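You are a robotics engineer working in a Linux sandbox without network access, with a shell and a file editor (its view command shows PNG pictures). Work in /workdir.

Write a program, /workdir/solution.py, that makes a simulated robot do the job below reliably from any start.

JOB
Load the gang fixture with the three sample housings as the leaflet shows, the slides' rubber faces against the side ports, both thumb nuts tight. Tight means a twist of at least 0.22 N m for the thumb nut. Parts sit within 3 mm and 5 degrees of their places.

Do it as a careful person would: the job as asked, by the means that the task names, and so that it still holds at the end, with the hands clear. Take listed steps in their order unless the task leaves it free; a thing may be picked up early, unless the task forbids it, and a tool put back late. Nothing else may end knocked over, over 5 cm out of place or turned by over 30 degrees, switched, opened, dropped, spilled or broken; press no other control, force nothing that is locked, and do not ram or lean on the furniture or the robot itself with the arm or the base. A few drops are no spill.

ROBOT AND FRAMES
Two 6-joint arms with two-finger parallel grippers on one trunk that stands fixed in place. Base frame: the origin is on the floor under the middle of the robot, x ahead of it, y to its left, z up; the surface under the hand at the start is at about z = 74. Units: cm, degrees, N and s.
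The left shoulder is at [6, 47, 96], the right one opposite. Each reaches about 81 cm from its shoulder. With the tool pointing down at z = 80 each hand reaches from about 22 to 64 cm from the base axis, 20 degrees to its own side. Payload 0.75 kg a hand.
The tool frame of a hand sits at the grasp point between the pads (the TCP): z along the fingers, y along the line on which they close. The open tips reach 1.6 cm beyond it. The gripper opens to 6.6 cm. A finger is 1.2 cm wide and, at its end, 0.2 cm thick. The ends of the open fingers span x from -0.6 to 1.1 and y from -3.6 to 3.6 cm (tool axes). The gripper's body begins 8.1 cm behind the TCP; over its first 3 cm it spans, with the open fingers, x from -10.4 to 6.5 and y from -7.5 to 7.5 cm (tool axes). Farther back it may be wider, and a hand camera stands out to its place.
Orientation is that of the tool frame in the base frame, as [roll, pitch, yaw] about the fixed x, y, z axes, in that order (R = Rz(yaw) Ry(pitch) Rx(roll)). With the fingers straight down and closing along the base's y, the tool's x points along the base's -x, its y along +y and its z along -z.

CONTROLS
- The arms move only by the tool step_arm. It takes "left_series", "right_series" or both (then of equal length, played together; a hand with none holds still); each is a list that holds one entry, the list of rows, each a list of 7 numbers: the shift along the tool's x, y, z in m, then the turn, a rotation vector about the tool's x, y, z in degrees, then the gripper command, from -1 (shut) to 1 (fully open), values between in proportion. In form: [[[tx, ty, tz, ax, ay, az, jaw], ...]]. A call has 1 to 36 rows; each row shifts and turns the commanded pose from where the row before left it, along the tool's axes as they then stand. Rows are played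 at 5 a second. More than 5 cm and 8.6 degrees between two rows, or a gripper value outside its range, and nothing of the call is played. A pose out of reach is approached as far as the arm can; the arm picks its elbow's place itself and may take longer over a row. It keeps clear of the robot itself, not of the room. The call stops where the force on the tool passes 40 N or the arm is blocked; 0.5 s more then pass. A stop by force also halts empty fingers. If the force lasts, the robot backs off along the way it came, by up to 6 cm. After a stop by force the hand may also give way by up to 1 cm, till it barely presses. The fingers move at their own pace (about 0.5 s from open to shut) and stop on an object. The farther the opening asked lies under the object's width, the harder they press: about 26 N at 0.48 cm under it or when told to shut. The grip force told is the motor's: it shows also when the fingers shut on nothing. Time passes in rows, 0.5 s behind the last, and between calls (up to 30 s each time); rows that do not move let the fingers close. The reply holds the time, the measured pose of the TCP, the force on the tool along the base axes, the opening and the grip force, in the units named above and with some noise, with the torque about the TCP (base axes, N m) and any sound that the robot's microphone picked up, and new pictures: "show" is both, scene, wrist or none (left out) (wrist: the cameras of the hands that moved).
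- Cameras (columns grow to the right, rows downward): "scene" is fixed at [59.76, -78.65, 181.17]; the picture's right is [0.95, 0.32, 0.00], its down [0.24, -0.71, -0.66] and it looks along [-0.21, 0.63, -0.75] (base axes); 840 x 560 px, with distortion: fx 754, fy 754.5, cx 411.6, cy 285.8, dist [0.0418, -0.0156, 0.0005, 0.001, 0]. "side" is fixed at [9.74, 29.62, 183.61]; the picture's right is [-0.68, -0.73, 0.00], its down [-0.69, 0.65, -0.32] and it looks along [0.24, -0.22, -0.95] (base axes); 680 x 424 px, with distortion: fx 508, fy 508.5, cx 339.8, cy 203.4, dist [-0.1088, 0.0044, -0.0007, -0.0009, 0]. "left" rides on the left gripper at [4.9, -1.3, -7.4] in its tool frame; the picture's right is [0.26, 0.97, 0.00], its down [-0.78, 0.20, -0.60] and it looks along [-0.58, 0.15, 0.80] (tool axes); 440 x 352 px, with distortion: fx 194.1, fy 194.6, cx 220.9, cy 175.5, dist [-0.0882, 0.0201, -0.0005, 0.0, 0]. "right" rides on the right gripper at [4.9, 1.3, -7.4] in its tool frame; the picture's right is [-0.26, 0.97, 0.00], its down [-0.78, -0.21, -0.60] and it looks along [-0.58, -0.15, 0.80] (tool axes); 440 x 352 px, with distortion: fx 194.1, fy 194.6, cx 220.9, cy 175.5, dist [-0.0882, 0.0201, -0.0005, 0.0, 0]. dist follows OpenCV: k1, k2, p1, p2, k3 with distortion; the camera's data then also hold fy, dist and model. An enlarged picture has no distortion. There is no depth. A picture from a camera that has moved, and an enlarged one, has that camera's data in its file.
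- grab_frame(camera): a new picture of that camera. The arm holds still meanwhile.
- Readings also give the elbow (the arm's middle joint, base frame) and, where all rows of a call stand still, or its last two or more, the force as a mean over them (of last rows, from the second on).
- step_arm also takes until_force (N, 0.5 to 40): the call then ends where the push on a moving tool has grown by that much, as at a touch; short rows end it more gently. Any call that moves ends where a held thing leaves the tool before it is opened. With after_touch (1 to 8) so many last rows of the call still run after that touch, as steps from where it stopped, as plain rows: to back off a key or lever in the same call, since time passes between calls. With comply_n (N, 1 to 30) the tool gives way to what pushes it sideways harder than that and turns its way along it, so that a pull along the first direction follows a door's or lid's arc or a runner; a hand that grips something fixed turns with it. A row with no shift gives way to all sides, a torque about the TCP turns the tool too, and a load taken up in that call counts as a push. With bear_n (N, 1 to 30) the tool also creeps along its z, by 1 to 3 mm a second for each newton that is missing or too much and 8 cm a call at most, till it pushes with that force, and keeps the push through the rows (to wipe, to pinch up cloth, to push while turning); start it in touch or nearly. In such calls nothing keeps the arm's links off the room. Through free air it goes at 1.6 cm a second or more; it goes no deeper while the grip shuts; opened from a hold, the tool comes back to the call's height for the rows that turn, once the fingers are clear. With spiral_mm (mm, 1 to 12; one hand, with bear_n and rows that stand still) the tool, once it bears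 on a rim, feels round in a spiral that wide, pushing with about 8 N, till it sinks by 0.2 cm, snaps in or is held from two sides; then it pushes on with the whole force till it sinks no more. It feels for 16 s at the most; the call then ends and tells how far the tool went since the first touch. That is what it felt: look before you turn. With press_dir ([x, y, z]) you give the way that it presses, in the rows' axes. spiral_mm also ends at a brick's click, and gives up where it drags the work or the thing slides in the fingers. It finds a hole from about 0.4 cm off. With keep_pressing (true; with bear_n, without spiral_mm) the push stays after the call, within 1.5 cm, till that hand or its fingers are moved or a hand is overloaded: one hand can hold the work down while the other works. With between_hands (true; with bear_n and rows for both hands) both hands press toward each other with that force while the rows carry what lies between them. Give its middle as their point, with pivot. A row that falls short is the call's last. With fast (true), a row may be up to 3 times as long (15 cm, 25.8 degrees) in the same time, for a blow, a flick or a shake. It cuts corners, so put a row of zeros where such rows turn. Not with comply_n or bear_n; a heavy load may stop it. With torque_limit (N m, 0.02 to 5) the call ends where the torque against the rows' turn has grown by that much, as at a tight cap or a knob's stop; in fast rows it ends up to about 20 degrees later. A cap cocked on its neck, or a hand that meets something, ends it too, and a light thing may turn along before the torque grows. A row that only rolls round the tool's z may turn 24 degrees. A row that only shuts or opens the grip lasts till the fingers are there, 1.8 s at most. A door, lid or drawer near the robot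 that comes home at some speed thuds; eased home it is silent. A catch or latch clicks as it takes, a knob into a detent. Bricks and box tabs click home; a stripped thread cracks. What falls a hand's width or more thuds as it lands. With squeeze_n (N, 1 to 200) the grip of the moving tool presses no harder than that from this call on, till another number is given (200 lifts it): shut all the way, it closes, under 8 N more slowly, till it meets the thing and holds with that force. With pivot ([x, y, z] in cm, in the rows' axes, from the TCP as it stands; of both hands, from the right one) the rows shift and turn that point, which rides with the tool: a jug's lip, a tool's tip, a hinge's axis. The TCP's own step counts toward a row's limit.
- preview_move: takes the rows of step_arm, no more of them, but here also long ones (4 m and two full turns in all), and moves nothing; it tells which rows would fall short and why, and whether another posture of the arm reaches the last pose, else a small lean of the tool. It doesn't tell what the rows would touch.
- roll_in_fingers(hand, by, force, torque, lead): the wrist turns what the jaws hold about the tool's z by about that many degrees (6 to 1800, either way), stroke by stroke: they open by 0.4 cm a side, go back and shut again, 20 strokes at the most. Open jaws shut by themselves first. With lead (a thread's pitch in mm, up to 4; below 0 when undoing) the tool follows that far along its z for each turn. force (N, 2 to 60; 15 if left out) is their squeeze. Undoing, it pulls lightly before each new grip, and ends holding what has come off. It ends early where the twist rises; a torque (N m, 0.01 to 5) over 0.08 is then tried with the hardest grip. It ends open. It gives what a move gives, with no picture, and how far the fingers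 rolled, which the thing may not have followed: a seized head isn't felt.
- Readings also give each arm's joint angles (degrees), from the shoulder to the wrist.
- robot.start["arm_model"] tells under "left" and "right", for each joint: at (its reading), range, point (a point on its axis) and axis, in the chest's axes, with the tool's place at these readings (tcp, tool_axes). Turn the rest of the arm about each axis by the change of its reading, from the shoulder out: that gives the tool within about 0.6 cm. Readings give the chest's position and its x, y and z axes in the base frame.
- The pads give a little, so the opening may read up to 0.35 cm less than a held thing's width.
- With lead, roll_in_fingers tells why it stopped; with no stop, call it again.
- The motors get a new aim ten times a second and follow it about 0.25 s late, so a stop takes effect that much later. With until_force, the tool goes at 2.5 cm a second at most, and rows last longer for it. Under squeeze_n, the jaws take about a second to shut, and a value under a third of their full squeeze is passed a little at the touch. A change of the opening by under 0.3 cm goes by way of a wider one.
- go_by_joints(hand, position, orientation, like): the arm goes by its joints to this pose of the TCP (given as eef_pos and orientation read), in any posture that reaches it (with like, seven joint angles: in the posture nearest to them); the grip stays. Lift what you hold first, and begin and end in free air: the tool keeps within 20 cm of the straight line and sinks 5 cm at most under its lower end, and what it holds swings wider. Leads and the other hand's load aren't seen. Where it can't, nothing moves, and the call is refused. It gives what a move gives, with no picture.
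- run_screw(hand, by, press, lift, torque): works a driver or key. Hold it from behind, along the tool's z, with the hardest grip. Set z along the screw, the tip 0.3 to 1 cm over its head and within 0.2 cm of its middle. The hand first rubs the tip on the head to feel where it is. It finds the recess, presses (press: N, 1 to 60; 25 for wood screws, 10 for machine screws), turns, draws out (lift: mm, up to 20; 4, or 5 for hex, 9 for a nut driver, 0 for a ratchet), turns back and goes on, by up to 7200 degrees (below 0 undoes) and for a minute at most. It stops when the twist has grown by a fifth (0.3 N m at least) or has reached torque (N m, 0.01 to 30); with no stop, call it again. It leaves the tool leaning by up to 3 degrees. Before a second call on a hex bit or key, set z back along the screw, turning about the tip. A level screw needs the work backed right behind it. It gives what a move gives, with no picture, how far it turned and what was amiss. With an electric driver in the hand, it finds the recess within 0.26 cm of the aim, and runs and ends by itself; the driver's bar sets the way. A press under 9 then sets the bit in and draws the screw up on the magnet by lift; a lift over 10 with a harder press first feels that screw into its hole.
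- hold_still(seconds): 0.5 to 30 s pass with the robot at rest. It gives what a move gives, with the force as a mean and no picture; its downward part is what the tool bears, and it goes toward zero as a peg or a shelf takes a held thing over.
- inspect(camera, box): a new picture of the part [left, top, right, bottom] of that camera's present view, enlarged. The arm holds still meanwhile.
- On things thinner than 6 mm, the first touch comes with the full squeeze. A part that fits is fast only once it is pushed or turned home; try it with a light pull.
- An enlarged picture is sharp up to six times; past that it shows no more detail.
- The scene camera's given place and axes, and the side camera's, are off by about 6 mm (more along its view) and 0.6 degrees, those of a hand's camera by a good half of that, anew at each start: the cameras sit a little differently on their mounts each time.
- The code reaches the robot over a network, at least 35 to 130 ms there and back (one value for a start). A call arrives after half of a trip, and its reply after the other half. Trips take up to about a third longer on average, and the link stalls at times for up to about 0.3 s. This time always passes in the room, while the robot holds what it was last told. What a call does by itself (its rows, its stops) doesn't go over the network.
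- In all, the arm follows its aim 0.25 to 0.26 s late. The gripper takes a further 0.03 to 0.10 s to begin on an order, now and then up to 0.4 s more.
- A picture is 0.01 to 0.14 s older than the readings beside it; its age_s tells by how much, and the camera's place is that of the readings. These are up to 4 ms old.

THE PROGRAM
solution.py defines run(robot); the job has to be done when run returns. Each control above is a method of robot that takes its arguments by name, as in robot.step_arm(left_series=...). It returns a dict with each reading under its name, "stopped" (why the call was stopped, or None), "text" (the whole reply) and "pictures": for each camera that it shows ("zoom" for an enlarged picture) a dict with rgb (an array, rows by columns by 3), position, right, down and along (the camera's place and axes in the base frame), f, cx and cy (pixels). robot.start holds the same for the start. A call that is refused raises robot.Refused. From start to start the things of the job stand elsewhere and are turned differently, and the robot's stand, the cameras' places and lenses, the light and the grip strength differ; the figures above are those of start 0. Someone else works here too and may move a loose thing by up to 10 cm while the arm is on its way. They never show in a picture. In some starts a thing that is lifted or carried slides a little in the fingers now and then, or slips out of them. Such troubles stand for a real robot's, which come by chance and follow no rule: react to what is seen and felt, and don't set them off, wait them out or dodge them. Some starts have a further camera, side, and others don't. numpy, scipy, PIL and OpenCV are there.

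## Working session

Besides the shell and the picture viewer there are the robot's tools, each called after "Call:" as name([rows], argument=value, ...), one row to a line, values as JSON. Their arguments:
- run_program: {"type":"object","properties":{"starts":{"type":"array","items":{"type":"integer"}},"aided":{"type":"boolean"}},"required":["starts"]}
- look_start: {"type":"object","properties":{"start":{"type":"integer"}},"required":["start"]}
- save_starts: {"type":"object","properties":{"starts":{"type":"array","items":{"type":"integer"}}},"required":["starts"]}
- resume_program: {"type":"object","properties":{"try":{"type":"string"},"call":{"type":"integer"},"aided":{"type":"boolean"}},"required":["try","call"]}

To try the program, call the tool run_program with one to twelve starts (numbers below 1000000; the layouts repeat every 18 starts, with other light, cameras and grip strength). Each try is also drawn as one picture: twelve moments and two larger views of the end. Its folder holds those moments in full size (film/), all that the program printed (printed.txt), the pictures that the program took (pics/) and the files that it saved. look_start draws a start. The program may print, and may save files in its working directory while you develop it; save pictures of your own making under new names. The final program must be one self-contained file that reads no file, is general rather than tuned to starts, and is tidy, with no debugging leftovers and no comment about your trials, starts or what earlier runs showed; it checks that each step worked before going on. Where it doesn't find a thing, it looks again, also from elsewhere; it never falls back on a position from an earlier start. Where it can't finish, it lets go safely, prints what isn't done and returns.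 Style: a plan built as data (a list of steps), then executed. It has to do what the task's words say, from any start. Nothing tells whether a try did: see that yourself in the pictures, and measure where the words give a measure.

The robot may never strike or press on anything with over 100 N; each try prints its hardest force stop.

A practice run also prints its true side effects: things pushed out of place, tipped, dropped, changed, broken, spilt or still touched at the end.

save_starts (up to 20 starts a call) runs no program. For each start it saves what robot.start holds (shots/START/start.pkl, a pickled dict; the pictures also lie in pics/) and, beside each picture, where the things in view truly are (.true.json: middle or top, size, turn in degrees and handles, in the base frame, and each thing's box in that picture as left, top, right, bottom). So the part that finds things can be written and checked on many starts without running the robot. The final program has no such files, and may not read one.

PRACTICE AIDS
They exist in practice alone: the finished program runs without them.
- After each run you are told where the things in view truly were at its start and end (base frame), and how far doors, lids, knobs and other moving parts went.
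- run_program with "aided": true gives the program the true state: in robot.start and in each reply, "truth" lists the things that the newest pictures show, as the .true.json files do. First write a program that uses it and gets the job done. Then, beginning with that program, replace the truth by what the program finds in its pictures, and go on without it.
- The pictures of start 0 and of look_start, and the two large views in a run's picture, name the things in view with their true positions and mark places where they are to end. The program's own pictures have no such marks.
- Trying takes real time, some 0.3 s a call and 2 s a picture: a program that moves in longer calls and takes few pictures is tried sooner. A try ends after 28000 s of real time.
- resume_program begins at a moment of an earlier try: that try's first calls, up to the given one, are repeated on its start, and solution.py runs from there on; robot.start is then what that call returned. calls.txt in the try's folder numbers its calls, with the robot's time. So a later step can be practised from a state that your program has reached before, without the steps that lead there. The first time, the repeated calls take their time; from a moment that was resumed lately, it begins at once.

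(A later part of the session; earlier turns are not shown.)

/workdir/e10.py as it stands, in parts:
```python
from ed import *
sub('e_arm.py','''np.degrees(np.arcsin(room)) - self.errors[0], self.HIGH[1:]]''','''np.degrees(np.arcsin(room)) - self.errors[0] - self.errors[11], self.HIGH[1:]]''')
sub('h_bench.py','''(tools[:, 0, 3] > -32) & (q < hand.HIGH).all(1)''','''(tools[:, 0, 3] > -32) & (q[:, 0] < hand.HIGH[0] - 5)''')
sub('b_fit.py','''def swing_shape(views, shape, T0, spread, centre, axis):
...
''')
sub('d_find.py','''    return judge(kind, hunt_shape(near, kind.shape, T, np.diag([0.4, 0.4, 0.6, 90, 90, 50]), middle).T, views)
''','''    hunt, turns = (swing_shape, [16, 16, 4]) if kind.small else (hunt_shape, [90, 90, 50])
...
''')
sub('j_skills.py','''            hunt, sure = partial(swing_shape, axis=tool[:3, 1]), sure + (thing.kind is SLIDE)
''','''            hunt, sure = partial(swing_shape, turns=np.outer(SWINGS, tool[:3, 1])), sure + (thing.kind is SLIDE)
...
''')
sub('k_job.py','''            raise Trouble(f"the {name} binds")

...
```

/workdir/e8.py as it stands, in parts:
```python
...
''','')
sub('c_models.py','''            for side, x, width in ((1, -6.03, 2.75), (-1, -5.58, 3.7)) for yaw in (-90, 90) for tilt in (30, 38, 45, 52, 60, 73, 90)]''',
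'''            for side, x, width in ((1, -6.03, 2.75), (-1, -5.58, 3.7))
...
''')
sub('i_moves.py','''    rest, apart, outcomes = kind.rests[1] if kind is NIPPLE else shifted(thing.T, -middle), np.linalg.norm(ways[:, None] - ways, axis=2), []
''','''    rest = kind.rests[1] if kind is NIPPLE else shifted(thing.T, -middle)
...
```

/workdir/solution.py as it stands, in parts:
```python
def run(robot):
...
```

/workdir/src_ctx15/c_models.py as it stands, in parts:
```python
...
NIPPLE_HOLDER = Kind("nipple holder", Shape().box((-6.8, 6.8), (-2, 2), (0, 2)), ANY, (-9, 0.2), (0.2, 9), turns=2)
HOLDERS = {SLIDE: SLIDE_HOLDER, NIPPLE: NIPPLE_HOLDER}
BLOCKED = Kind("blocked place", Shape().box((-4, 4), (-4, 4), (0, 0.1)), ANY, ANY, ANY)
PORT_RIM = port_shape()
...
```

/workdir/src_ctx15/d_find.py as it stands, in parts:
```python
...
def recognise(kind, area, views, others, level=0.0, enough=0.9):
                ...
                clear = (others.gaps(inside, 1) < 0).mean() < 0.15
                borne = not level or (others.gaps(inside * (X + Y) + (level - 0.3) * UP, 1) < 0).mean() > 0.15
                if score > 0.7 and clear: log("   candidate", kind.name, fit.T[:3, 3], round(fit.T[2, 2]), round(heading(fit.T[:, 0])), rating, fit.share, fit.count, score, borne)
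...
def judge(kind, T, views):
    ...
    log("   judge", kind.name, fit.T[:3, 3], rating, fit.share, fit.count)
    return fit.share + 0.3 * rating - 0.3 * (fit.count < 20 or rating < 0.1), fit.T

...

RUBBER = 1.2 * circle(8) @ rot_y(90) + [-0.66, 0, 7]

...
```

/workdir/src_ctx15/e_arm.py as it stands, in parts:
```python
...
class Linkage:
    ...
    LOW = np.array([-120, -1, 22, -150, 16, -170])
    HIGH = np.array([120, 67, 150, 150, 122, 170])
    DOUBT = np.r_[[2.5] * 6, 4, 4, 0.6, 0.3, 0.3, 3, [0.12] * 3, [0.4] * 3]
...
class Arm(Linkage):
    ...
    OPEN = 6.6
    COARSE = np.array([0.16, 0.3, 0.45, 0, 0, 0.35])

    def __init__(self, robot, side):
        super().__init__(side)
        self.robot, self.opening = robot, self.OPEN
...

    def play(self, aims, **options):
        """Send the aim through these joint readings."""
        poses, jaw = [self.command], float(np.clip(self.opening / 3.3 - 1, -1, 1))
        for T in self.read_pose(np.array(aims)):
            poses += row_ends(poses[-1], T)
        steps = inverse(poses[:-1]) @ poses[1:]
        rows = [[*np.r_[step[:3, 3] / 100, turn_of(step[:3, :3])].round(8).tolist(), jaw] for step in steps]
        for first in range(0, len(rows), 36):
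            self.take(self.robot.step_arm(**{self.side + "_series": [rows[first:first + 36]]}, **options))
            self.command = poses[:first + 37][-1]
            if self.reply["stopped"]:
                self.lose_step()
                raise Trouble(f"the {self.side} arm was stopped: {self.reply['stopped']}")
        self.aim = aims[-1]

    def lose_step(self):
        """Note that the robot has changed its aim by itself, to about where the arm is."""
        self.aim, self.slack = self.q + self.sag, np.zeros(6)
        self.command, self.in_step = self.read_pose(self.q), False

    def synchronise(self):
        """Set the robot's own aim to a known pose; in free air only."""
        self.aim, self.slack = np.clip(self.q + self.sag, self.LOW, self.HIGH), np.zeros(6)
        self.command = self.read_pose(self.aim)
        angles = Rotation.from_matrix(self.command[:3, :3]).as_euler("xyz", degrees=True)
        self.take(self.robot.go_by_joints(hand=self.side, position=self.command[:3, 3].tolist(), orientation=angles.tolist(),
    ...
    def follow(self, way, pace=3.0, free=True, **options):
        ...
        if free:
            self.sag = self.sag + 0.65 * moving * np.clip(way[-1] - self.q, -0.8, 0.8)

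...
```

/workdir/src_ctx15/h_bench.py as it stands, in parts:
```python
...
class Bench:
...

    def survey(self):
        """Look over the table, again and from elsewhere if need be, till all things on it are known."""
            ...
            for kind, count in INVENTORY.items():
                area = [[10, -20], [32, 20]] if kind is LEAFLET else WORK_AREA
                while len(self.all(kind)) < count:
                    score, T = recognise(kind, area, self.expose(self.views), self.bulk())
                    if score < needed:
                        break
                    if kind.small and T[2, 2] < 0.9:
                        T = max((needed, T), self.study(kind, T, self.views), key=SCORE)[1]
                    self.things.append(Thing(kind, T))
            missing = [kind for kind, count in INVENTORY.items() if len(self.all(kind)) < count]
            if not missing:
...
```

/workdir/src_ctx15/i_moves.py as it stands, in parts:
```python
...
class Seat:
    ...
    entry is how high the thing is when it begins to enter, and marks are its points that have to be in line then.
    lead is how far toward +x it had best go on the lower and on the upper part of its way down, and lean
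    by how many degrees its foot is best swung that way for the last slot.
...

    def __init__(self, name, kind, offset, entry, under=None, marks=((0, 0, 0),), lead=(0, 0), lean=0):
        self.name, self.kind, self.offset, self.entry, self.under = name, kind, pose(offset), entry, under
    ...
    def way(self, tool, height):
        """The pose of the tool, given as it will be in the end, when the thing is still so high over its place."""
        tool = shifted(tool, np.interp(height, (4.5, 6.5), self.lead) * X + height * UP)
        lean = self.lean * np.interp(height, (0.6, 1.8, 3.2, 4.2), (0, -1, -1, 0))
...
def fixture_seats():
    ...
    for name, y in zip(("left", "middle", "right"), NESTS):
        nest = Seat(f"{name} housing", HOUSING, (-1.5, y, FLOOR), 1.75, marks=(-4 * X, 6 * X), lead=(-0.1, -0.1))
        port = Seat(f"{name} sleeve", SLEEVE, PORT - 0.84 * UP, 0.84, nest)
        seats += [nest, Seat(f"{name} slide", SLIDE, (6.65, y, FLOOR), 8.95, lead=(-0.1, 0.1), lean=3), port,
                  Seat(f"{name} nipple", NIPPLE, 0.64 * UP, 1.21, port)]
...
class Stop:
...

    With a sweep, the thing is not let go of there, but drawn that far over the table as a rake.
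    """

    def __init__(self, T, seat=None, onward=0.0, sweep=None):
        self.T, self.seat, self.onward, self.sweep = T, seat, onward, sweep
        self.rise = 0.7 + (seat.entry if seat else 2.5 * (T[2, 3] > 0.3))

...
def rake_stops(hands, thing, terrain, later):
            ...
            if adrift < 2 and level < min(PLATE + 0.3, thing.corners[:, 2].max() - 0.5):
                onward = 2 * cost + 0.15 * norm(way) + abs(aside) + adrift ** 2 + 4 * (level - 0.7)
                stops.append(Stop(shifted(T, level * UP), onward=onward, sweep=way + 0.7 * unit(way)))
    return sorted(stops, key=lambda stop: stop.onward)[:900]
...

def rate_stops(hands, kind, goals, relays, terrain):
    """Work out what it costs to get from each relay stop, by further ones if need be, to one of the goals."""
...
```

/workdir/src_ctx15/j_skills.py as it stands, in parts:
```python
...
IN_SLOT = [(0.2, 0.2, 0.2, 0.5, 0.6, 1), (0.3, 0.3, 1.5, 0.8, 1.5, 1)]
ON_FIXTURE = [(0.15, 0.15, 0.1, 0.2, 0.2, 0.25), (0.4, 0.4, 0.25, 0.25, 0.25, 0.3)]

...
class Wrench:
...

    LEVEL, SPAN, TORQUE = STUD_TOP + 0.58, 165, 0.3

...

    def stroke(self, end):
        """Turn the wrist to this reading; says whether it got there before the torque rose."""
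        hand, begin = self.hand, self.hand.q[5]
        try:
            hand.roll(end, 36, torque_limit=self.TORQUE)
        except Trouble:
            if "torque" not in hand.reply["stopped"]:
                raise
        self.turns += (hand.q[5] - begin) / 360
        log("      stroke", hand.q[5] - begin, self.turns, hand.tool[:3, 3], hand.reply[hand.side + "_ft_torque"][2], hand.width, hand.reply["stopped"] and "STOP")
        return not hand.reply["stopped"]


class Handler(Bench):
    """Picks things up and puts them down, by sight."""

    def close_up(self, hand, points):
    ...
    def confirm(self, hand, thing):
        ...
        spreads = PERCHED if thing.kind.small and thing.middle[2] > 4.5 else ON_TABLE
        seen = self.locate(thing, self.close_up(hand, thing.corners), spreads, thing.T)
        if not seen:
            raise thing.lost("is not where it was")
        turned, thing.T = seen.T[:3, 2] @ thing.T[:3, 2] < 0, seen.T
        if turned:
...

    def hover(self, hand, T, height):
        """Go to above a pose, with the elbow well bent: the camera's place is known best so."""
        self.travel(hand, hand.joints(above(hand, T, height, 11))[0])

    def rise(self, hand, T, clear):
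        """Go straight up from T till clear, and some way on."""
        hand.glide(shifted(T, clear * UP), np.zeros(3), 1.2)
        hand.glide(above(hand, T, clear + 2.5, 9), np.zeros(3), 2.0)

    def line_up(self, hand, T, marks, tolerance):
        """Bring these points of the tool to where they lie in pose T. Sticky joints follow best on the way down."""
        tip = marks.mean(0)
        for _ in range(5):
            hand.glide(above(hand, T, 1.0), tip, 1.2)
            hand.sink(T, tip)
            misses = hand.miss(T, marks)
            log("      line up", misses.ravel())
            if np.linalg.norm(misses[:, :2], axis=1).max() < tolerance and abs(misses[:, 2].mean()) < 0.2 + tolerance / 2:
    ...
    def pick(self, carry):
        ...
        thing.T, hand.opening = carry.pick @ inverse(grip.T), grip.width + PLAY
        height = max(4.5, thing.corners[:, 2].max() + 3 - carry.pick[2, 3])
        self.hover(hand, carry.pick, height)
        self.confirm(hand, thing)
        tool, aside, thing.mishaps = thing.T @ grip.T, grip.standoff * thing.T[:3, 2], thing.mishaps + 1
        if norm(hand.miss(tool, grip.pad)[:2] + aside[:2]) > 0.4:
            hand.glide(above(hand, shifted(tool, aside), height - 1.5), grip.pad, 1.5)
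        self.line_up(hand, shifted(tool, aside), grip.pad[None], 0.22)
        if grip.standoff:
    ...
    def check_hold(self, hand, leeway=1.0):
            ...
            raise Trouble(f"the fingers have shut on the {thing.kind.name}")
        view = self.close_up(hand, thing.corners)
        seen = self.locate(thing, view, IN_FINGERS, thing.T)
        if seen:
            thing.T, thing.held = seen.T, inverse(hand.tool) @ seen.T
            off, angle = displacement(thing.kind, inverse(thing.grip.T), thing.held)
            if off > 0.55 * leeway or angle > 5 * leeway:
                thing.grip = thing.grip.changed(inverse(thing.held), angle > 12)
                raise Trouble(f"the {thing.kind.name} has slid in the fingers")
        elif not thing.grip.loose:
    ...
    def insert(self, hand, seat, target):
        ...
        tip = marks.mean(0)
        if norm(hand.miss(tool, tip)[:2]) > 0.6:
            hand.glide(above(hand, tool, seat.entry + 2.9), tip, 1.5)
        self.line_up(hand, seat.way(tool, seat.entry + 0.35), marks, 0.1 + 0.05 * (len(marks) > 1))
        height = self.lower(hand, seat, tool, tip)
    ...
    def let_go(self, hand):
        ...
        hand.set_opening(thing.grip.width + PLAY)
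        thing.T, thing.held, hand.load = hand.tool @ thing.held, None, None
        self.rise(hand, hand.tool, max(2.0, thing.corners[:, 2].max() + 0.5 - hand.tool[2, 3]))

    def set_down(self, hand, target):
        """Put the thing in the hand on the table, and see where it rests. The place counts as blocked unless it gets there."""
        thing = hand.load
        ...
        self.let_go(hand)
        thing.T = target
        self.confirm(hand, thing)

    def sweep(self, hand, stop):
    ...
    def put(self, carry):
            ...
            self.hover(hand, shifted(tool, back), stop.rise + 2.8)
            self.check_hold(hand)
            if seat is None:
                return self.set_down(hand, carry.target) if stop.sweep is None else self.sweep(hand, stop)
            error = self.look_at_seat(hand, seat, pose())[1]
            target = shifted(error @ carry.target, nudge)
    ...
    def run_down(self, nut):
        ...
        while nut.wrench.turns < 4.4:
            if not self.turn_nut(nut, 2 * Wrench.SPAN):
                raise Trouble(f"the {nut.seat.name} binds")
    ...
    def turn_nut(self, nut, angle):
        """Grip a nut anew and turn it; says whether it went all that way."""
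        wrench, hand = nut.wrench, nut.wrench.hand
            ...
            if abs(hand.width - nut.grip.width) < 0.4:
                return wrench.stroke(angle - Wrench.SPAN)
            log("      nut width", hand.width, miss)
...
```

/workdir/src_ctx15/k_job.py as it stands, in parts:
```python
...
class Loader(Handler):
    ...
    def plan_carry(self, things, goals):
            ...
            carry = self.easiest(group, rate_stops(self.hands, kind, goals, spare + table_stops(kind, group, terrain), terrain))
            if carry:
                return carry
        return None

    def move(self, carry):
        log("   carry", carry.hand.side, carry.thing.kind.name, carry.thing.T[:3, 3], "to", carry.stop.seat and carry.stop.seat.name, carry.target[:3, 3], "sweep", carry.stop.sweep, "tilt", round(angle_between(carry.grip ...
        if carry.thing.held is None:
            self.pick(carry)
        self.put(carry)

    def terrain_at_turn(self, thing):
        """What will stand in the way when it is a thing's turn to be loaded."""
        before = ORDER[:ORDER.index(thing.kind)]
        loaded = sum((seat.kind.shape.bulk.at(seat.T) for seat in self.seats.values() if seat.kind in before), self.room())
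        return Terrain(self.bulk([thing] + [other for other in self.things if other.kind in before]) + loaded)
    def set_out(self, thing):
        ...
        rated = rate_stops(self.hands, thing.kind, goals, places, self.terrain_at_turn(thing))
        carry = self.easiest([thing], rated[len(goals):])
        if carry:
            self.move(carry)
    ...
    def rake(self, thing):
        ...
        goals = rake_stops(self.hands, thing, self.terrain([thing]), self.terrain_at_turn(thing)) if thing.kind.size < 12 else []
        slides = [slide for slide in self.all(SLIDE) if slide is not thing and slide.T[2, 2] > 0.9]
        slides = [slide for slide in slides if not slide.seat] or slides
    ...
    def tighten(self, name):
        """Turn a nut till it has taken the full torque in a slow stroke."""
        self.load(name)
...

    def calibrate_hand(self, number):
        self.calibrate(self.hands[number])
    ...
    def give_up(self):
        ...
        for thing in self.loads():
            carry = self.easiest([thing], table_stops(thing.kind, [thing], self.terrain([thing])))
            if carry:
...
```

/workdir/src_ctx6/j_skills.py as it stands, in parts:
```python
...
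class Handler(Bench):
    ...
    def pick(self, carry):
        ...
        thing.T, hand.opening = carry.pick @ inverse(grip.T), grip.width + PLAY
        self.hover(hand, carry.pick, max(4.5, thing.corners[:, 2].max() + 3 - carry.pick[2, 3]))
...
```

```bash
cd /workdir && cat > e11.py <<'E'
from ed import *
# arm: joint ends, rows that fall short, bounded sag
sub('e_arm.py','''    COARSE = np.array([0.16, 0.3, 0.45, 0, 0, 0.35])
''','''    COARSE = np.array([0.16, 0.3, 0.45, 0, 0, 0.35])
    MOST_SAG = np.array([1, 3, 5.5, 1.2, 2.7, 1.5])
    ENDS = np.array([[-173, -100, 15, -173, -100, -173], [173, 68.5, 175, 173, 124, 173]])
''')
sub('e_arm.py','HIGH = np.array([120, 67, 150, 150, 122, 170])','HIGH = np.array([120, 67, 150, 150, 120, 170])')
between('e_arm.py','    def play(self','    def lose_step','''    def play(self, aims, **options):
        """Send the aim through these joint readings. A row that the arm falls short of ends the call."""
        aims, poses, jaw = np.clip(aims, *self.ENDS), [self.command], float(np.clip(self.opening / 3.3 - 1, -1, 1))
        for T in self.read_pose(aims):
            poses += row_ends(poses[-1], T)
        steps = inverse(poses[:-1]) @ poses[1:]
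        rows = [[*np.r_[step[:3, 3] / 100, turn_of(step[:3, :3])].round(8).tolist(), jaw] for step in steps]
        for first in range(0, len(rows), 36):
            self.take(self.robot.step_arm(**{self.side + "_series": [rows[first:first + 36]]}, **options))
            self.aim, self.command = aims[-1], poses[:first + 37][-1]
            if self.reply["stopped"]:
                self.lose_step()
                raise Trouble(f"the {self.side} arm was stopped: {self.reply['stopped']}")
            if "out of reach" in self.reply["text"]:
                log("!! OUT OF REACH", self.q, aims[-1], self.sag, self.reply["text"].split("out of reach")[1].split("\\n")[0])
                self.lose_step()
                self.command = self.read_pose(self.aim)
                break
        if abs(self.q + self.sag - aims[-1]).max() > 7:
            log("      astray", self.q, aims[-1], self.sag, self.reply["text"][:600])
            self.lose_step()
            raise Trouble(f"the {self.side} arm has not got to where it was sent")

''')
sub('e_arm.py','''            self.sag = self.sag + 0.65 * moving * np.clip(way[-1] - self.q, -0.8, 0.8)''',
'''            self.sag = np.clip(self.sag + 0.65 * moving * np.clip(way[-1] - self.q, -0.8, 0.8), -self.MOST_SAG, self.MOST_SAG)''')
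# finding
sub('d_find.py','borne = not level or (','borne = level < 1 or (')
sub('d_find.py','''    return fit.share + 0.3 * rating - 0.3 * (fit.count < 20 or rating < 0.1), fit.T''',
'''    sunk = max(-0.15 - apply(fit.T, kind.shape.corners)[:, 2].min(), 0)
    return fit.share + 0.3 * (rating - sunk - (fit.count < 20 or rating < 0.1)), fit.T''')
sub('d_find.py','''RUBBER = 1.2''','''def lengthwise_shift(kind, T, view):
    """How far along its length a long thing's colour lies from pose T; its edges hardly tell."""
    shifts = np.arange(-12, 12.1, 0.5)
    ratings = Evidence(kind, T, [view]).rate(pose(np.outer(shifts, T[:3, 1])))
    return shifts[(ratings - 0.003 * abs(shifts)).argmax()]


RUBBER = 1.2''')
between('h_bench.py','''                area = [[10, -20], [32, 20]] if kind is LEAFLET''','''            missing = [kind for''','''                while len(self.all(kind)) < count:
                    score, T = self.discover(kind, needed)
                    if score < needed:
                        break
                    self.things.append(Thing(kind, T))
''')
sub('h_bench.py','''    def survey(self):''','''    def discover(self, kind, needed):
        """A score and the pose for one more thing of a kind in the pictures so far: on the table, else in its holder."""
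        area, others = [[10, -20], [32, 20]] if kind is LEAFLET else WORK_AREA, self.bulk(self.all(HOLDERS.get(kind)))
        score, T = recognise(kind, area, self.expose(self.views), others)
        if kind.small and kind in HOLDERS:
            score, T = max((score, T), recognise(kind, area, self.views, others, HOLDER_FLOOR), key=SCORE)
        if kind.small and score > needed - 0.15 and (score < needed or T[2, 2] < 0.9):
            score, T = max((score, T), self.study(kind, T, self.views), key=SCORE)
        return score, T

    def survey(self):''')
sub('c_models.py','''HOLDERS = {SLIDE: SLIDE_HOLDER, NIPPLE: NIPPLE_HOLDER}
''','''HOLDERS, HOLDER_FLOOR = {SLIDE: SLIDE_HOLDER, NIPPLE: NIPPLE_HOLDER}, 0.8
''')
# seats and stops
sub('i_moves.py','''lead is how far toward +x it had best go on the lower and on the upper part of its way down, and lean''','''lead is how far toward +x it had best go on the lower, middle and upper part of its way down, and lean''')
sub('i_moves.py','lead=(0, 0), lean=0','lead=(0, 0, 0), lean=0')
sub('i_moves.py','np.interp(height, (4.5, 6.5), self.lead)','np.interp(height, (4.5, 6.5, 8.6), self.lead)')
sub('i_moves.py','lead=(-0.1, -0.1))','lead=(-0.1,) * 3)')
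sub('i_moves.py','lead=(-0.1, 0.1), lean=3','lead=(-0.1, 0.1, 0.4), lean=3')
sub('i_moves.py','''    With a sweep, the thing is not let go of there, but drawn that far over the table as a rake.
    """

    def __init__(self, T, seat=None, onward=0.0, sweep=None):
        self.T, self.seat, self.onward, self.sweep = T, seat, onward, sweep''','''    With a sweep, the thing is not let go of there, but drawn that far over the table as a rake.
    At a makeshift stop it will not stay as it is put.
    """

    def __init__(self, T, seat=None, onward=0.0, sweep=None, makeshift=False):
        self.T, self.seat, self.onward, self.sweep, self.makeshift = T, seat, onward, sweep, makeshift''')
sub('i_moves.py','''                onward = 2 * cost + 0.15 * norm(way) + abs(aside) + adrift ** 2 + 4 * (level - 0.7)
''','''                narrow = terrain.gaps(shifted(T, (PLATE + 0.3) * UP), foot, 1)[0] < 0
                onward = 2 * cost + 0.15 * norm(way) + abs(aside) + adrift ** 2 + 4 * (level - 0.7) + 3 * narrow
''')
sub('i_moves.py','''def rate_stops(''','''def slanted_rests(thing):
    """Poses for a held thing just over the table, with the hand more upright than at its rests; the steadiest first."""
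    kind, shape, found = thing.kind, gripper(0, round(thing.grip.width + PLAY, 1)), []
    for rest, slant in product(kind.rests, (0, 5, 10, 20, 35, 60, 180)):
        along = rest[:3, :3] @ thing.grip.T[:3, 2]
        slant = min(slant, angle_between(along, -UP))
        T = twisted(rest, np.r_[0, 0, 0, slant * unit(np.cross(along, -UP) + 1e-9)], np.zeros(3))
        own = apply(T, kind.shape.corners)[:, 2].min()
        low = min(own, apply(T @ thing.grip.T, shape.corners)[:, 2].min(), apply(T @ thing.grip.T, shape.body)[:, 2].min() - 0.5)
        found.append((slant + 10 * (own - low) + 12 * (rest[2, 2] < 0.99), shifted(T, -low * UP)))
    return [T for _, T in sorted(found, key=SCORE)]


def rate_stops(''')
# skills
sub('j_skills.py','''ON_FIXTURE = [''','''ON_STUD = [(0.15, 0.15, 0.4, 0.8, 0.8, 1)]
ON_FIXTURE = [''')
between('j_skills.py','    def stroke(self, end):','\n\nclass Handler','''    def stroke(self, end):
        """Turn the wrist to this reading, or till the torque rises; gives the angle that it has turned."""
        hand, begin = self.hand, self.hand.q[5]
        try:
            hand.roll(end, 36, torque_limit=self.TORQUE)
        except Trouble as trouble:
            if "torque" not in str(trouble):
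                raise
        finally:
            self.turns += (hand.q[5] - begin) / 360
        log("      stroke", hand.q[5] - begin, self.turns, hand.tool[:3, 3], hand.reply[hand.side + "_ft_torque"][2], hand.width, hand.reply["stopped"] and "STOP")
        return hand.q[5] - begin
''')
between('j_skills.py','        seen = self.locate(thing, self.close_up(hand, thing.corners), spreads','        turned, thing.T =','''        view = self.close_up(hand, thing.corners)
        seen = self.locate(thing, view, spreads, thing.T)
        if not seen:
            raise thing.lost("is not where it was")
        if thing.kind is BAR and max(displacement(BAR, thing.T, seen.T)[0], abs(lengthwise_shift(BAR, seen.T, view))) > 1.3:
            raise thing.lost("has been shifted")
''')
between('j_skills.py','    def hover(self','    def rise(self','''    def hover(self, hand, T, height):
        """Go to above a pose and clear of all around it, with the elbow well bent: the camera's place is known best so."""
        terrain, points = self.terrain([hand.load]), hand.outline()
        ways = np.array([np.linspace(above(hand, T, lift, 11), above(hand, T, lift - 1), 8) for lift in height + np.arange(9)])
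        clear = terrain.gaps(ways, points, 1)[0].min(1) > 0
        if not clear[0]: log("      hover higher", clear.argmax(), clear.any())
        self.travel(hand, hand.joints(ways[clear.argmax(), 0])[0])

''')
sub('j_skills.py','''        tip = marks.mean(0)
        for _ in range(5):
            hand.glide(above(hand, T, 1.0), tip, 1.2)''','''        tip = marks.mean(0)
        miss = hand.miss(T, tip)
        if norm(miss[:2]) > 0.5 and miss[2] < -2.4:
            hand.glide(above(hand, T, -miss[2] - 0.9), tip, 1.5)
        for _ in range(5):
            hand.glide(above(hand, T, 1.0), tip, 1.2)''')
sub('j_skills.py','''        if norm(hand.miss(tool, grip.pad)[:2] + aside[:2]) > 0.4:
            hand.glide(above(hand, shifted(tool, aside), height - 1.5), grip.pad, 1.5)
''','')
sub('j_skills.py','''        height = max(4.5, thing.corners[:, 2].max() + 3 - carry.pick[2, 3])
        self.hover(hand, carry.pick, height)
''','''        self.hover(hand, carry.pick, max(4.5, thing.corners[:, 2].max() + 3 - carry.pick[2, 3]))
''')
sub('j_skills.py','''        if norm(hand.miss(tool, tip)[:2]) > 0.6:
            hand.glide(above(hand, tool, seat.entry + 2.9), tip, 1.5)
''','')
sub('j_skills.py','''                thing.grip = thing.grip.changed(inverse(thing.held), angle > 12)
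''','''                thing.grip, thing.mishaps = thing.grip.changed(inverse(thing.held), angle > 12), thing.mishaps + 1
''')
sub('j_skills.py','''        """Put the thing in the hand on the table, and see where it rests. The place counts as blocked unless it gets there."""''','''        """Put the thing in the hand on the table. The place counts as blocked unless it gets there."""''')
sub('j_skills.py','''        thing.T = target
        self.confirm(hand, thing)
''','''        thing.T = target
''')
sub('j_skills.py','''        thing.T, thing.held, hand.load = hand.tool @ thing.held, None, None
        self.rise''','''        thing.T, thing.held, thing.mishaps, hand.load = hand.tool @ thing.held, None, 0, None
        self.rise''')
sub('j_skills.py','''            self.check_hold(hand)
            if seat is None:
                return self.set_down(hand, carry.target) if stop.sweep is None else self.sweep(hand, stop)
''','''            self.check_hold(hand, 1 + thing.mishaps * (seat is None and stop.sweep is None))
            if stop.sweep is not None:
                return self.sweep(hand, stop)
            if seat is None:
                self.set_down(hand, carry.target)
                if stop.makeshift:
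                    raise thing.lost("had to be let go of aslant")
                return self.confirm(hand, thing)
''')
sub('j_skills.py','''            if not self.turn_nut(nut, 2 * Wrench.SPAN):''','''            if self.turn_nut(nut, 2 * Wrench.SPAN) < 2 * Wrench.SPAN - 10:''')
sub('j_skills.py','''"""Grip a nut anew and turn it; says whether it went all that way."""''','''"""Grip a nut anew and turn it by up to this angle, at first with a light push; gives how far it went."""''')
sub('j_skills.py','''                return wrench.stroke(angle - Wrench.SPAN)''','''                hand.relax(0.5 * (wrench.turns < 2))
                return wrench.stroke(angle - Wrench.SPAN)''')
s=open('src/j_skills.py').read()
s+='''
    def nut_descent(self, nut):
        """How far down its stud a picture shows a nut to be; None if it does not show that."""
        view, error = self.look_at_seat(nut.wrench.hand, nut.seat, pose())
        seen = self.locate(nut, view, ON_STUD, error @ shifted(nut.seat.T, -0.4 * UP))
        return seen and (nut.seat.T - inverse(error) @ seen.T)[2, 3]
'''
open('src/j_skills.py','w').write(s)
# job
sub('k_job.py','''            if carry:
                return carry
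        return None

    def move(''','''            if carry:
                return carry
        return self.makeshift(things[0])

    def makeshift(self, thing):
        """A carry that at least gets a thing out of the hand and onto the table; None if it is not in a hand."""
        terrain = self.terrain([thing])
        for rest in slanted_rests(thing) if thing.held is not None else ():
            carry = self.easiest([thing], [Stop(T, makeshift=True) for T in free_places(thing.kind, rest, terrain, 150)])
            if carry:
                return carry
        return None

    def move(''')
sub('k_job.py','''        carry = self.easiest([thing], rated[len(goals):])
''','''        carry = self.easiest([thing], rated[len(goals):]) or self.makeshift(thing)
''')
sub('k_job.py','''        slides = [slide for slide in self.all(SLIDE) if slide is not thing and''','''        for goal in goals:
            goal.onward += self.random.uniform(0, 2 * thing.mishaps)
        thing.mishaps += bool(goals)
        slides = [slide for slide in self.all(SLIDE) if slide is not thing and''')
between('k_job.py','        """Turn a nut till it has taken','    def calibrate_hand','''        """Turn a nut till, in a slow stroke from a new grip, it takes the full torque at once; see that it is down."""
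        self.load(name)
        nut = self.seats[name].thing
        hand, angle = nut.wrench.hand, Wrench.SLOW
        hand.opening = hand.OPEN
        self.hover(hand, nut.wrench.tool, 4.0)
        for _ in range(20):
            turned = self.turn_nut(nut, angle)
            if turned < 30 and angle == Wrench.SLOW:
                break
            angle = 2 * Wrench.SPAN if turned > angle - 10 else Wrench.SLOW
        else:
            raise nut.lost("does not get tight")
        self.leave_nut(nut)
        descent = self.nut_descent(nut)
        log("      descent", descent)
        if descent is not None and descent < 0.3:
            nut.wrench.turns = 0.0
        if nut.wrench.turns < 4:
            raise Trouble(f"the {name} binds")
        print(f"The {name} takes {Wrench.TORQUE} N m after {nut.wrench.turns:.1f} turns.")

''')
sub('j_skills.py','LEVEL, SPAN, TORQUE = STUD_TOP + 0.58, 165, 0.3','LEVEL, SPAN, SLOW, TORQUE = STUD_TOP + 0.58, 165, 110, 0.3')
between('k_job.py','            carry = self.easiest([thing], table_stops(thing.kind, [thing], self.terrain([thing])))','            if carry:\n                self.hover','''            carry = self.makeshift(thing)
''')
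E
python3 e11.py && sed -n '/def twisted/,/^$/p;/def shifted/,/^$/p;/def apply_each/,/^$/p' src/a_geom.py
```

```text
def apply_each(poses, points):
    return points @ np.swapaxes(poses[..., :3, :3], -1, -2) + poses[..., None, :3, 3]

def shifted(T, shift):
    return pose(T[..., :3, 3] + shift, T[..., :3, :3])

def twisted(T, twist, centre):
    """T turned about centre by twist[3:] (degrees), then shifted by twist[:3]."""
    R = turn(twist[3:])
    return pose(R @ (T[:3, 3] - centre) + centre + twist[:3], R @ T[:3, :3])
```

```bash
cd /workdir && ls && wc -l src/*.py && python3 final.py && wc -l solution.py && cat build.sh
```

```text
build.sh
dev.py
e1.py
e10.py
e11.py
e2.py
e3.py
e4.py
e5.py
e6.py
e7.py
e8.py
e9.py
ed.py
final.py
final_a.py
finger.py
fixmodel.py
housing.py
housing2.py
housing3.py
hv.py
ins.py
lg.sh
mont.py
parts.py
pics
pv.py
resume.sh
runs
shots
show.py
solution.py
src
src_ctx11
src_ctx12
src_ctx13
src_ctx14
src_ctx15
src_ctx6
src_ctx7
src_ctx9
start0
t1.py
t10.py
t11.py
t12.py
t13.py
t14.py
t15.py
t16.py
t17.py
t18.py
t19.py
t2.py
t20.py
t21.py
t22.py
t23.py
t24.py
t25.py
t26.py
t27.py
t28.py
t3.py
t30.py
t31.py
t32.py
t33.py
t34.py
t35.py
t36.py
t37.py
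t38.py
t39.py
t4.py
t40.py
t41.py
t42.py
t43.py
t44.py
t45.py
t46.py
t47.py
t48.py
t49.py
t5.py
t50.py
t51.py
t52.py
t53.py
t54.py
t55.py
t56.py
t57.py
t58.py
t59.py
t6.py
t60.py
t61.py
t62.py
t63.py
t64.py
t65.py
t66.py
t67.py
t68.py
t69.py
t7.py
t70.py
t71.py
t72.py
t73.py
t74.py
t75.py
t76.py
t77.py
t78.py
t79.py
t8.py
t80.py
t81.py
t9.py
tab.py
tmp
tr.sh
vis.py
x1.py
x10.py
x11.py
x12.py
x13.py
x14.py
x15.py
x16.py
x17.py
x18.py
x2.py
x3.py
x4.py
x5.py
x6.py
x7.py
x8.py
x9.py
xlib.py
xlog.py
   126 src/a_geom.py
   342 src/b_fit.py
   288 src/c_models.py
   153 src/d_find.py
   234 src/e_arm.py
    81 src/f_hand.py
    95 src/g_plan.py
   266 src/h_bench.py
   158 src/i_moves.py
   402 src/j_skills.py
   248 src/k_job.py
  2393 total
unused __str__ 668
2365 lines
2364 solution.py
#!/bin/sh
# build.sh [extra files] : concatenates src into solution.py
cd /workdir; cat src/*.py "$@" > solution.py
```

```bash
cd /workdir && diff -u src_ctx15/e_arm.py src/e_arm.py; diff -u src_ctx15/d_find.py src/d_find.py; diff -u src_ctx15/h_bench.py src/h_bench.py
```

```text
--- src_ctx15/e_arm.py	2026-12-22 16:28:06.559390445 +0000
+++ src/e_arm.py	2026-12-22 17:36:16.537901139 +0000
@@ -19,7 +19,7 @@
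 
     UPPER, FORE, HAND, CRANK = 30.594, 30.0, 19.97, 11.31
     LOW = np.array([-120, -1, 22, -150, 16, -170])
-    HIGH = np.array([120, 67, 150, 150, 122, 170])
+    HIGH = np.array([120, 67, 150, 150, 120, 170])
     DOUBT = np.r_[[2.5] * 6, 4, 4, 0.6, 0.3, 0.3, 3, [0.12] * 3, [0.4] * 3]
 
     def __init__(self, side):
@@ -90,6 +90,8 @@
 
     OPEN = 6.6
     COARSE = np.array([0.16, 0.3, 0.45, 0, 0, 0.35])
+    MOST_SAG = np.array([1, 3, 5.5, 1.2, 2.7, 1.5])
+    ENDS = np.array([[-173, -100, 15, -173, -100, -173], [173, 68.5, 175, 173, 124, 173]])
 
     def __init__(self, robot, side):
         super().__init__(side)
@@ -115,19 +117,27 @@
         return np.array([0.26, 0.0135 * reach, 0.36, 0.03, 0.03, 0.2])
 
     def play(self, aims, **options):
-        """Send the aim through these joint readings."""
-        poses, jaw = [self.command], float(np.clip(self.opening / 3.3 - 1, -1, 1))
-        for T in self.read_pose(np.array(aims)):
+        """Send the aim through these joint readings. A row that the arm falls short of ends the call."""
+        aims, poses, jaw = np.clip(aims, *self.ENDS), [self.command], float(np.clip(self.opening / 3.3 - 1, -1, 1))
+        for T in self.read_pose(aims):
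             poses += row_ends(poses[-1], T)
         steps = inverse(poses[:-1]) @ poses[1:]
         rows = [[*np.r_[step[:3, 3] / 100, turn_of(step[:3, :3])].round(8).tolist(), jaw] for step in steps]
         for first in range(0, len(rows), 36):
             self.take(self.robot.step_arm(**{self.side + "_series": [rows[first:first + 36]]}, **options))
-            self.command = poses[:first + 37][-1]
+            self.aim, self.command = aims[-1], poses[:first + 37][-1]
             if self.reply["stopped"]:
                 self.lose_step()
                 raise Trouble(f"the {self.side} arm was stopped: {self.reply['stopped']}")
-        self.aim = aims[-1]
+            if "out of reach" in self.reply["text"]:
+                log("!! OUT OF REACH", self.q, aims[-1], self.sag, self.reply["text"].split("out of reach")[1].split("\n")[0])
+                self.lose_step()
+                self.command = self.read_pose(self.aim)
+                break
+        if abs(self.q + self.sag - aims[-1]).max() > 7:
+            log("      astray", self.q, aims[-1], self.sag, self.reply["text"][:600])
+            self.lose_step()
+            raise Trouble(f"the {self.side} arm has not got to where it was sent")
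 
     def lose_step(self):
         """Note that the robot has changed its aim by itself, to about where the arm is."""
@@ -165,7 +175,7 @@
             aims.append(np.where(moving, q + self.sag + self.slack * self.bands(q), self.aim))
         self.play(aims, **options)
         if free:
-            self.sag = self.sag + 0.65 * moving * np.clip(way[-1] - self.q, -0.8, 0.8)
+            self.sag = np.clip(self.sag + 0.65 * moving * np.clip(way[-1] - self.q, -0.8, 0.8), -self.MOST_SAG, self.MOST_SAG)
 
     def in_reach(self, T, tip):
         """The pose T, leaned about the tip by the little that may be needed to reach it."""
--- src_ctx15/d_find.py	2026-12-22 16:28:06.559468955 +0000
+++ src/d_find.py	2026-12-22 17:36:16.540249522 +0000
@@ -105,7 +105,7 @@
                 score -= 0.06 * (kind.small and not upright)
                 inside = apply(place, evidence.inside)
                 clear = (others.gaps(inside, 1) < 0).mean() < 0.15
-                borne = not level or (others.gaps(inside * (X + Y) + (level - 0.3) * UP, 1) < 0).mean() > 0.15
+                borne = level < 1 or (others.gaps(inside * (X + Y) + (level - 0.3) * UP, 1) < 0).mean() > 0.15
                 if score > 0.7 and clear: log("   candidate", kind.name, fit.T[:3, 3], round(fit.T[2, 2]), round(heading(fit.T[:, 0])), rating, fit.share, fit.count, score, borne)
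                 if clear and borne and score > best_score:
                     flat = pose(place[:3, 3] * [1, 1, place[2, 3] > 0 and not grounded], rot_z(heading(place[:, 0])))
@@ -121,7 +121,8 @@
     fit = fit_shape(views, kind.shape, T, [0.25, 0.25, 0.3, 3, 3, 3], tries=100)
     rating = float(Evidence(kind, fit.T, views).rate(pose()[None])[0])
     log("   judge", kind.name, fit.T[:3, 3], rating, fit.share, fit.count)
-    return fit.share + 0.3 * rating - 0.3 * (fit.count < 20 or rating < 0.1), fit.T
+    sunk = max(-0.15 - apply(fit.T, kind.shape.corners)[:, 2].min(), 0)
+    return fit.share + 0.3 * (rating - sunk - (fit.count < 20 or rating < 0.1)), fit.T
 
 
 def recognise_aslant(kind, T, views):
@@ -131,6 +132,13 @@
     return judge(kind, hunt(near, kind.shape, T, np.diag([0.4, 0.4, 0.6, *turns]), middle).T, views)
 
 
+def lengthwise_shift(kind, T, view):
+    """How far along its length a long thing's colour lies from pose T; its edges hardly tell."""
+    shifts = np.arange(-12, 12.1, 0.5)
+    ratings = Evidence(kind, T, [view]).rate(pose(np.outer(shifts, T[:3, 1])))
+    return shifts[(ratings - 0.003 * abs(shifts)).argmax()]
+
+
 RUBBER = 1.2 * circle(8) @ rot_y(90) + [-0.66, 0, 7]
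 
 
--- src_ctx15/h_bench.py	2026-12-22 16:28:06.559513535 +0000
+++ src/h_bench.py	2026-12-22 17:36:16.541382824 +0000
@@ -157,6 +157,16 @@
             tried += shown[best] / 2
         return views[len(earlier):]
 
+    def discover(self, kind, needed):
+        """A score and the pose for one more thing of a kind in the pictures so far: on the table, else in its holder."""
+        area, others = [[10, -20], [32, 20]] if kind is LEAFLET else WORK_AREA, self.bulk(self.all(HOLDERS.get(kind)))
+        score, T = recognise(kind, area, self.expose(self.views), others)
+        if kind.small and kind in HOLDERS:
+            score, T = max((score, T), recognise(kind, area, self.views, others, HOLDER_FLOOR), key=SCORE)
+        if kind.small and score > needed - 0.15 and (score < needed or T[2, 2] < 0.9):
+            score, T = max((score, T), self.study(kind, T, self.views), key=SCORE)
+        return score, T
+
     def survey(self):
         """Look over the table, again and from elsewhere if need be, till all things on it are known."""
         for needed in (0.7, 0.65, 0.6):
@@ -164,13 +174,10 @@
                 half = np.array([[-24.0, -10], [24, 50]]) * [1, -hand.sign]
                 self.views += self.scan(hand, np.sort(half, axis=0), 5, self.views)
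             for kind, count in INVENTORY.items():
-                area = [[10, -20], [32, 20]] if kind is LEAFLET else WORK_AREA
                 while len(self.all(kind)) < count:
-                    score, T = recognise(kind, area, self.expose(self.views), self.bulk())
+                    score, T = self.discover(kind, needed)
                     if score < needed:
                         break
-                    if kind.small and T[2, 2] < 0.9:
-                        T = max((needed, T), self.study(kind, T, self.views), key=SCORE)[1]
                     self.things.append(Thing(kind, T))
             missing = [kind for kind, count in INVENTORY.items() if len(self.all(kind)) < count]
             if not missing:
```

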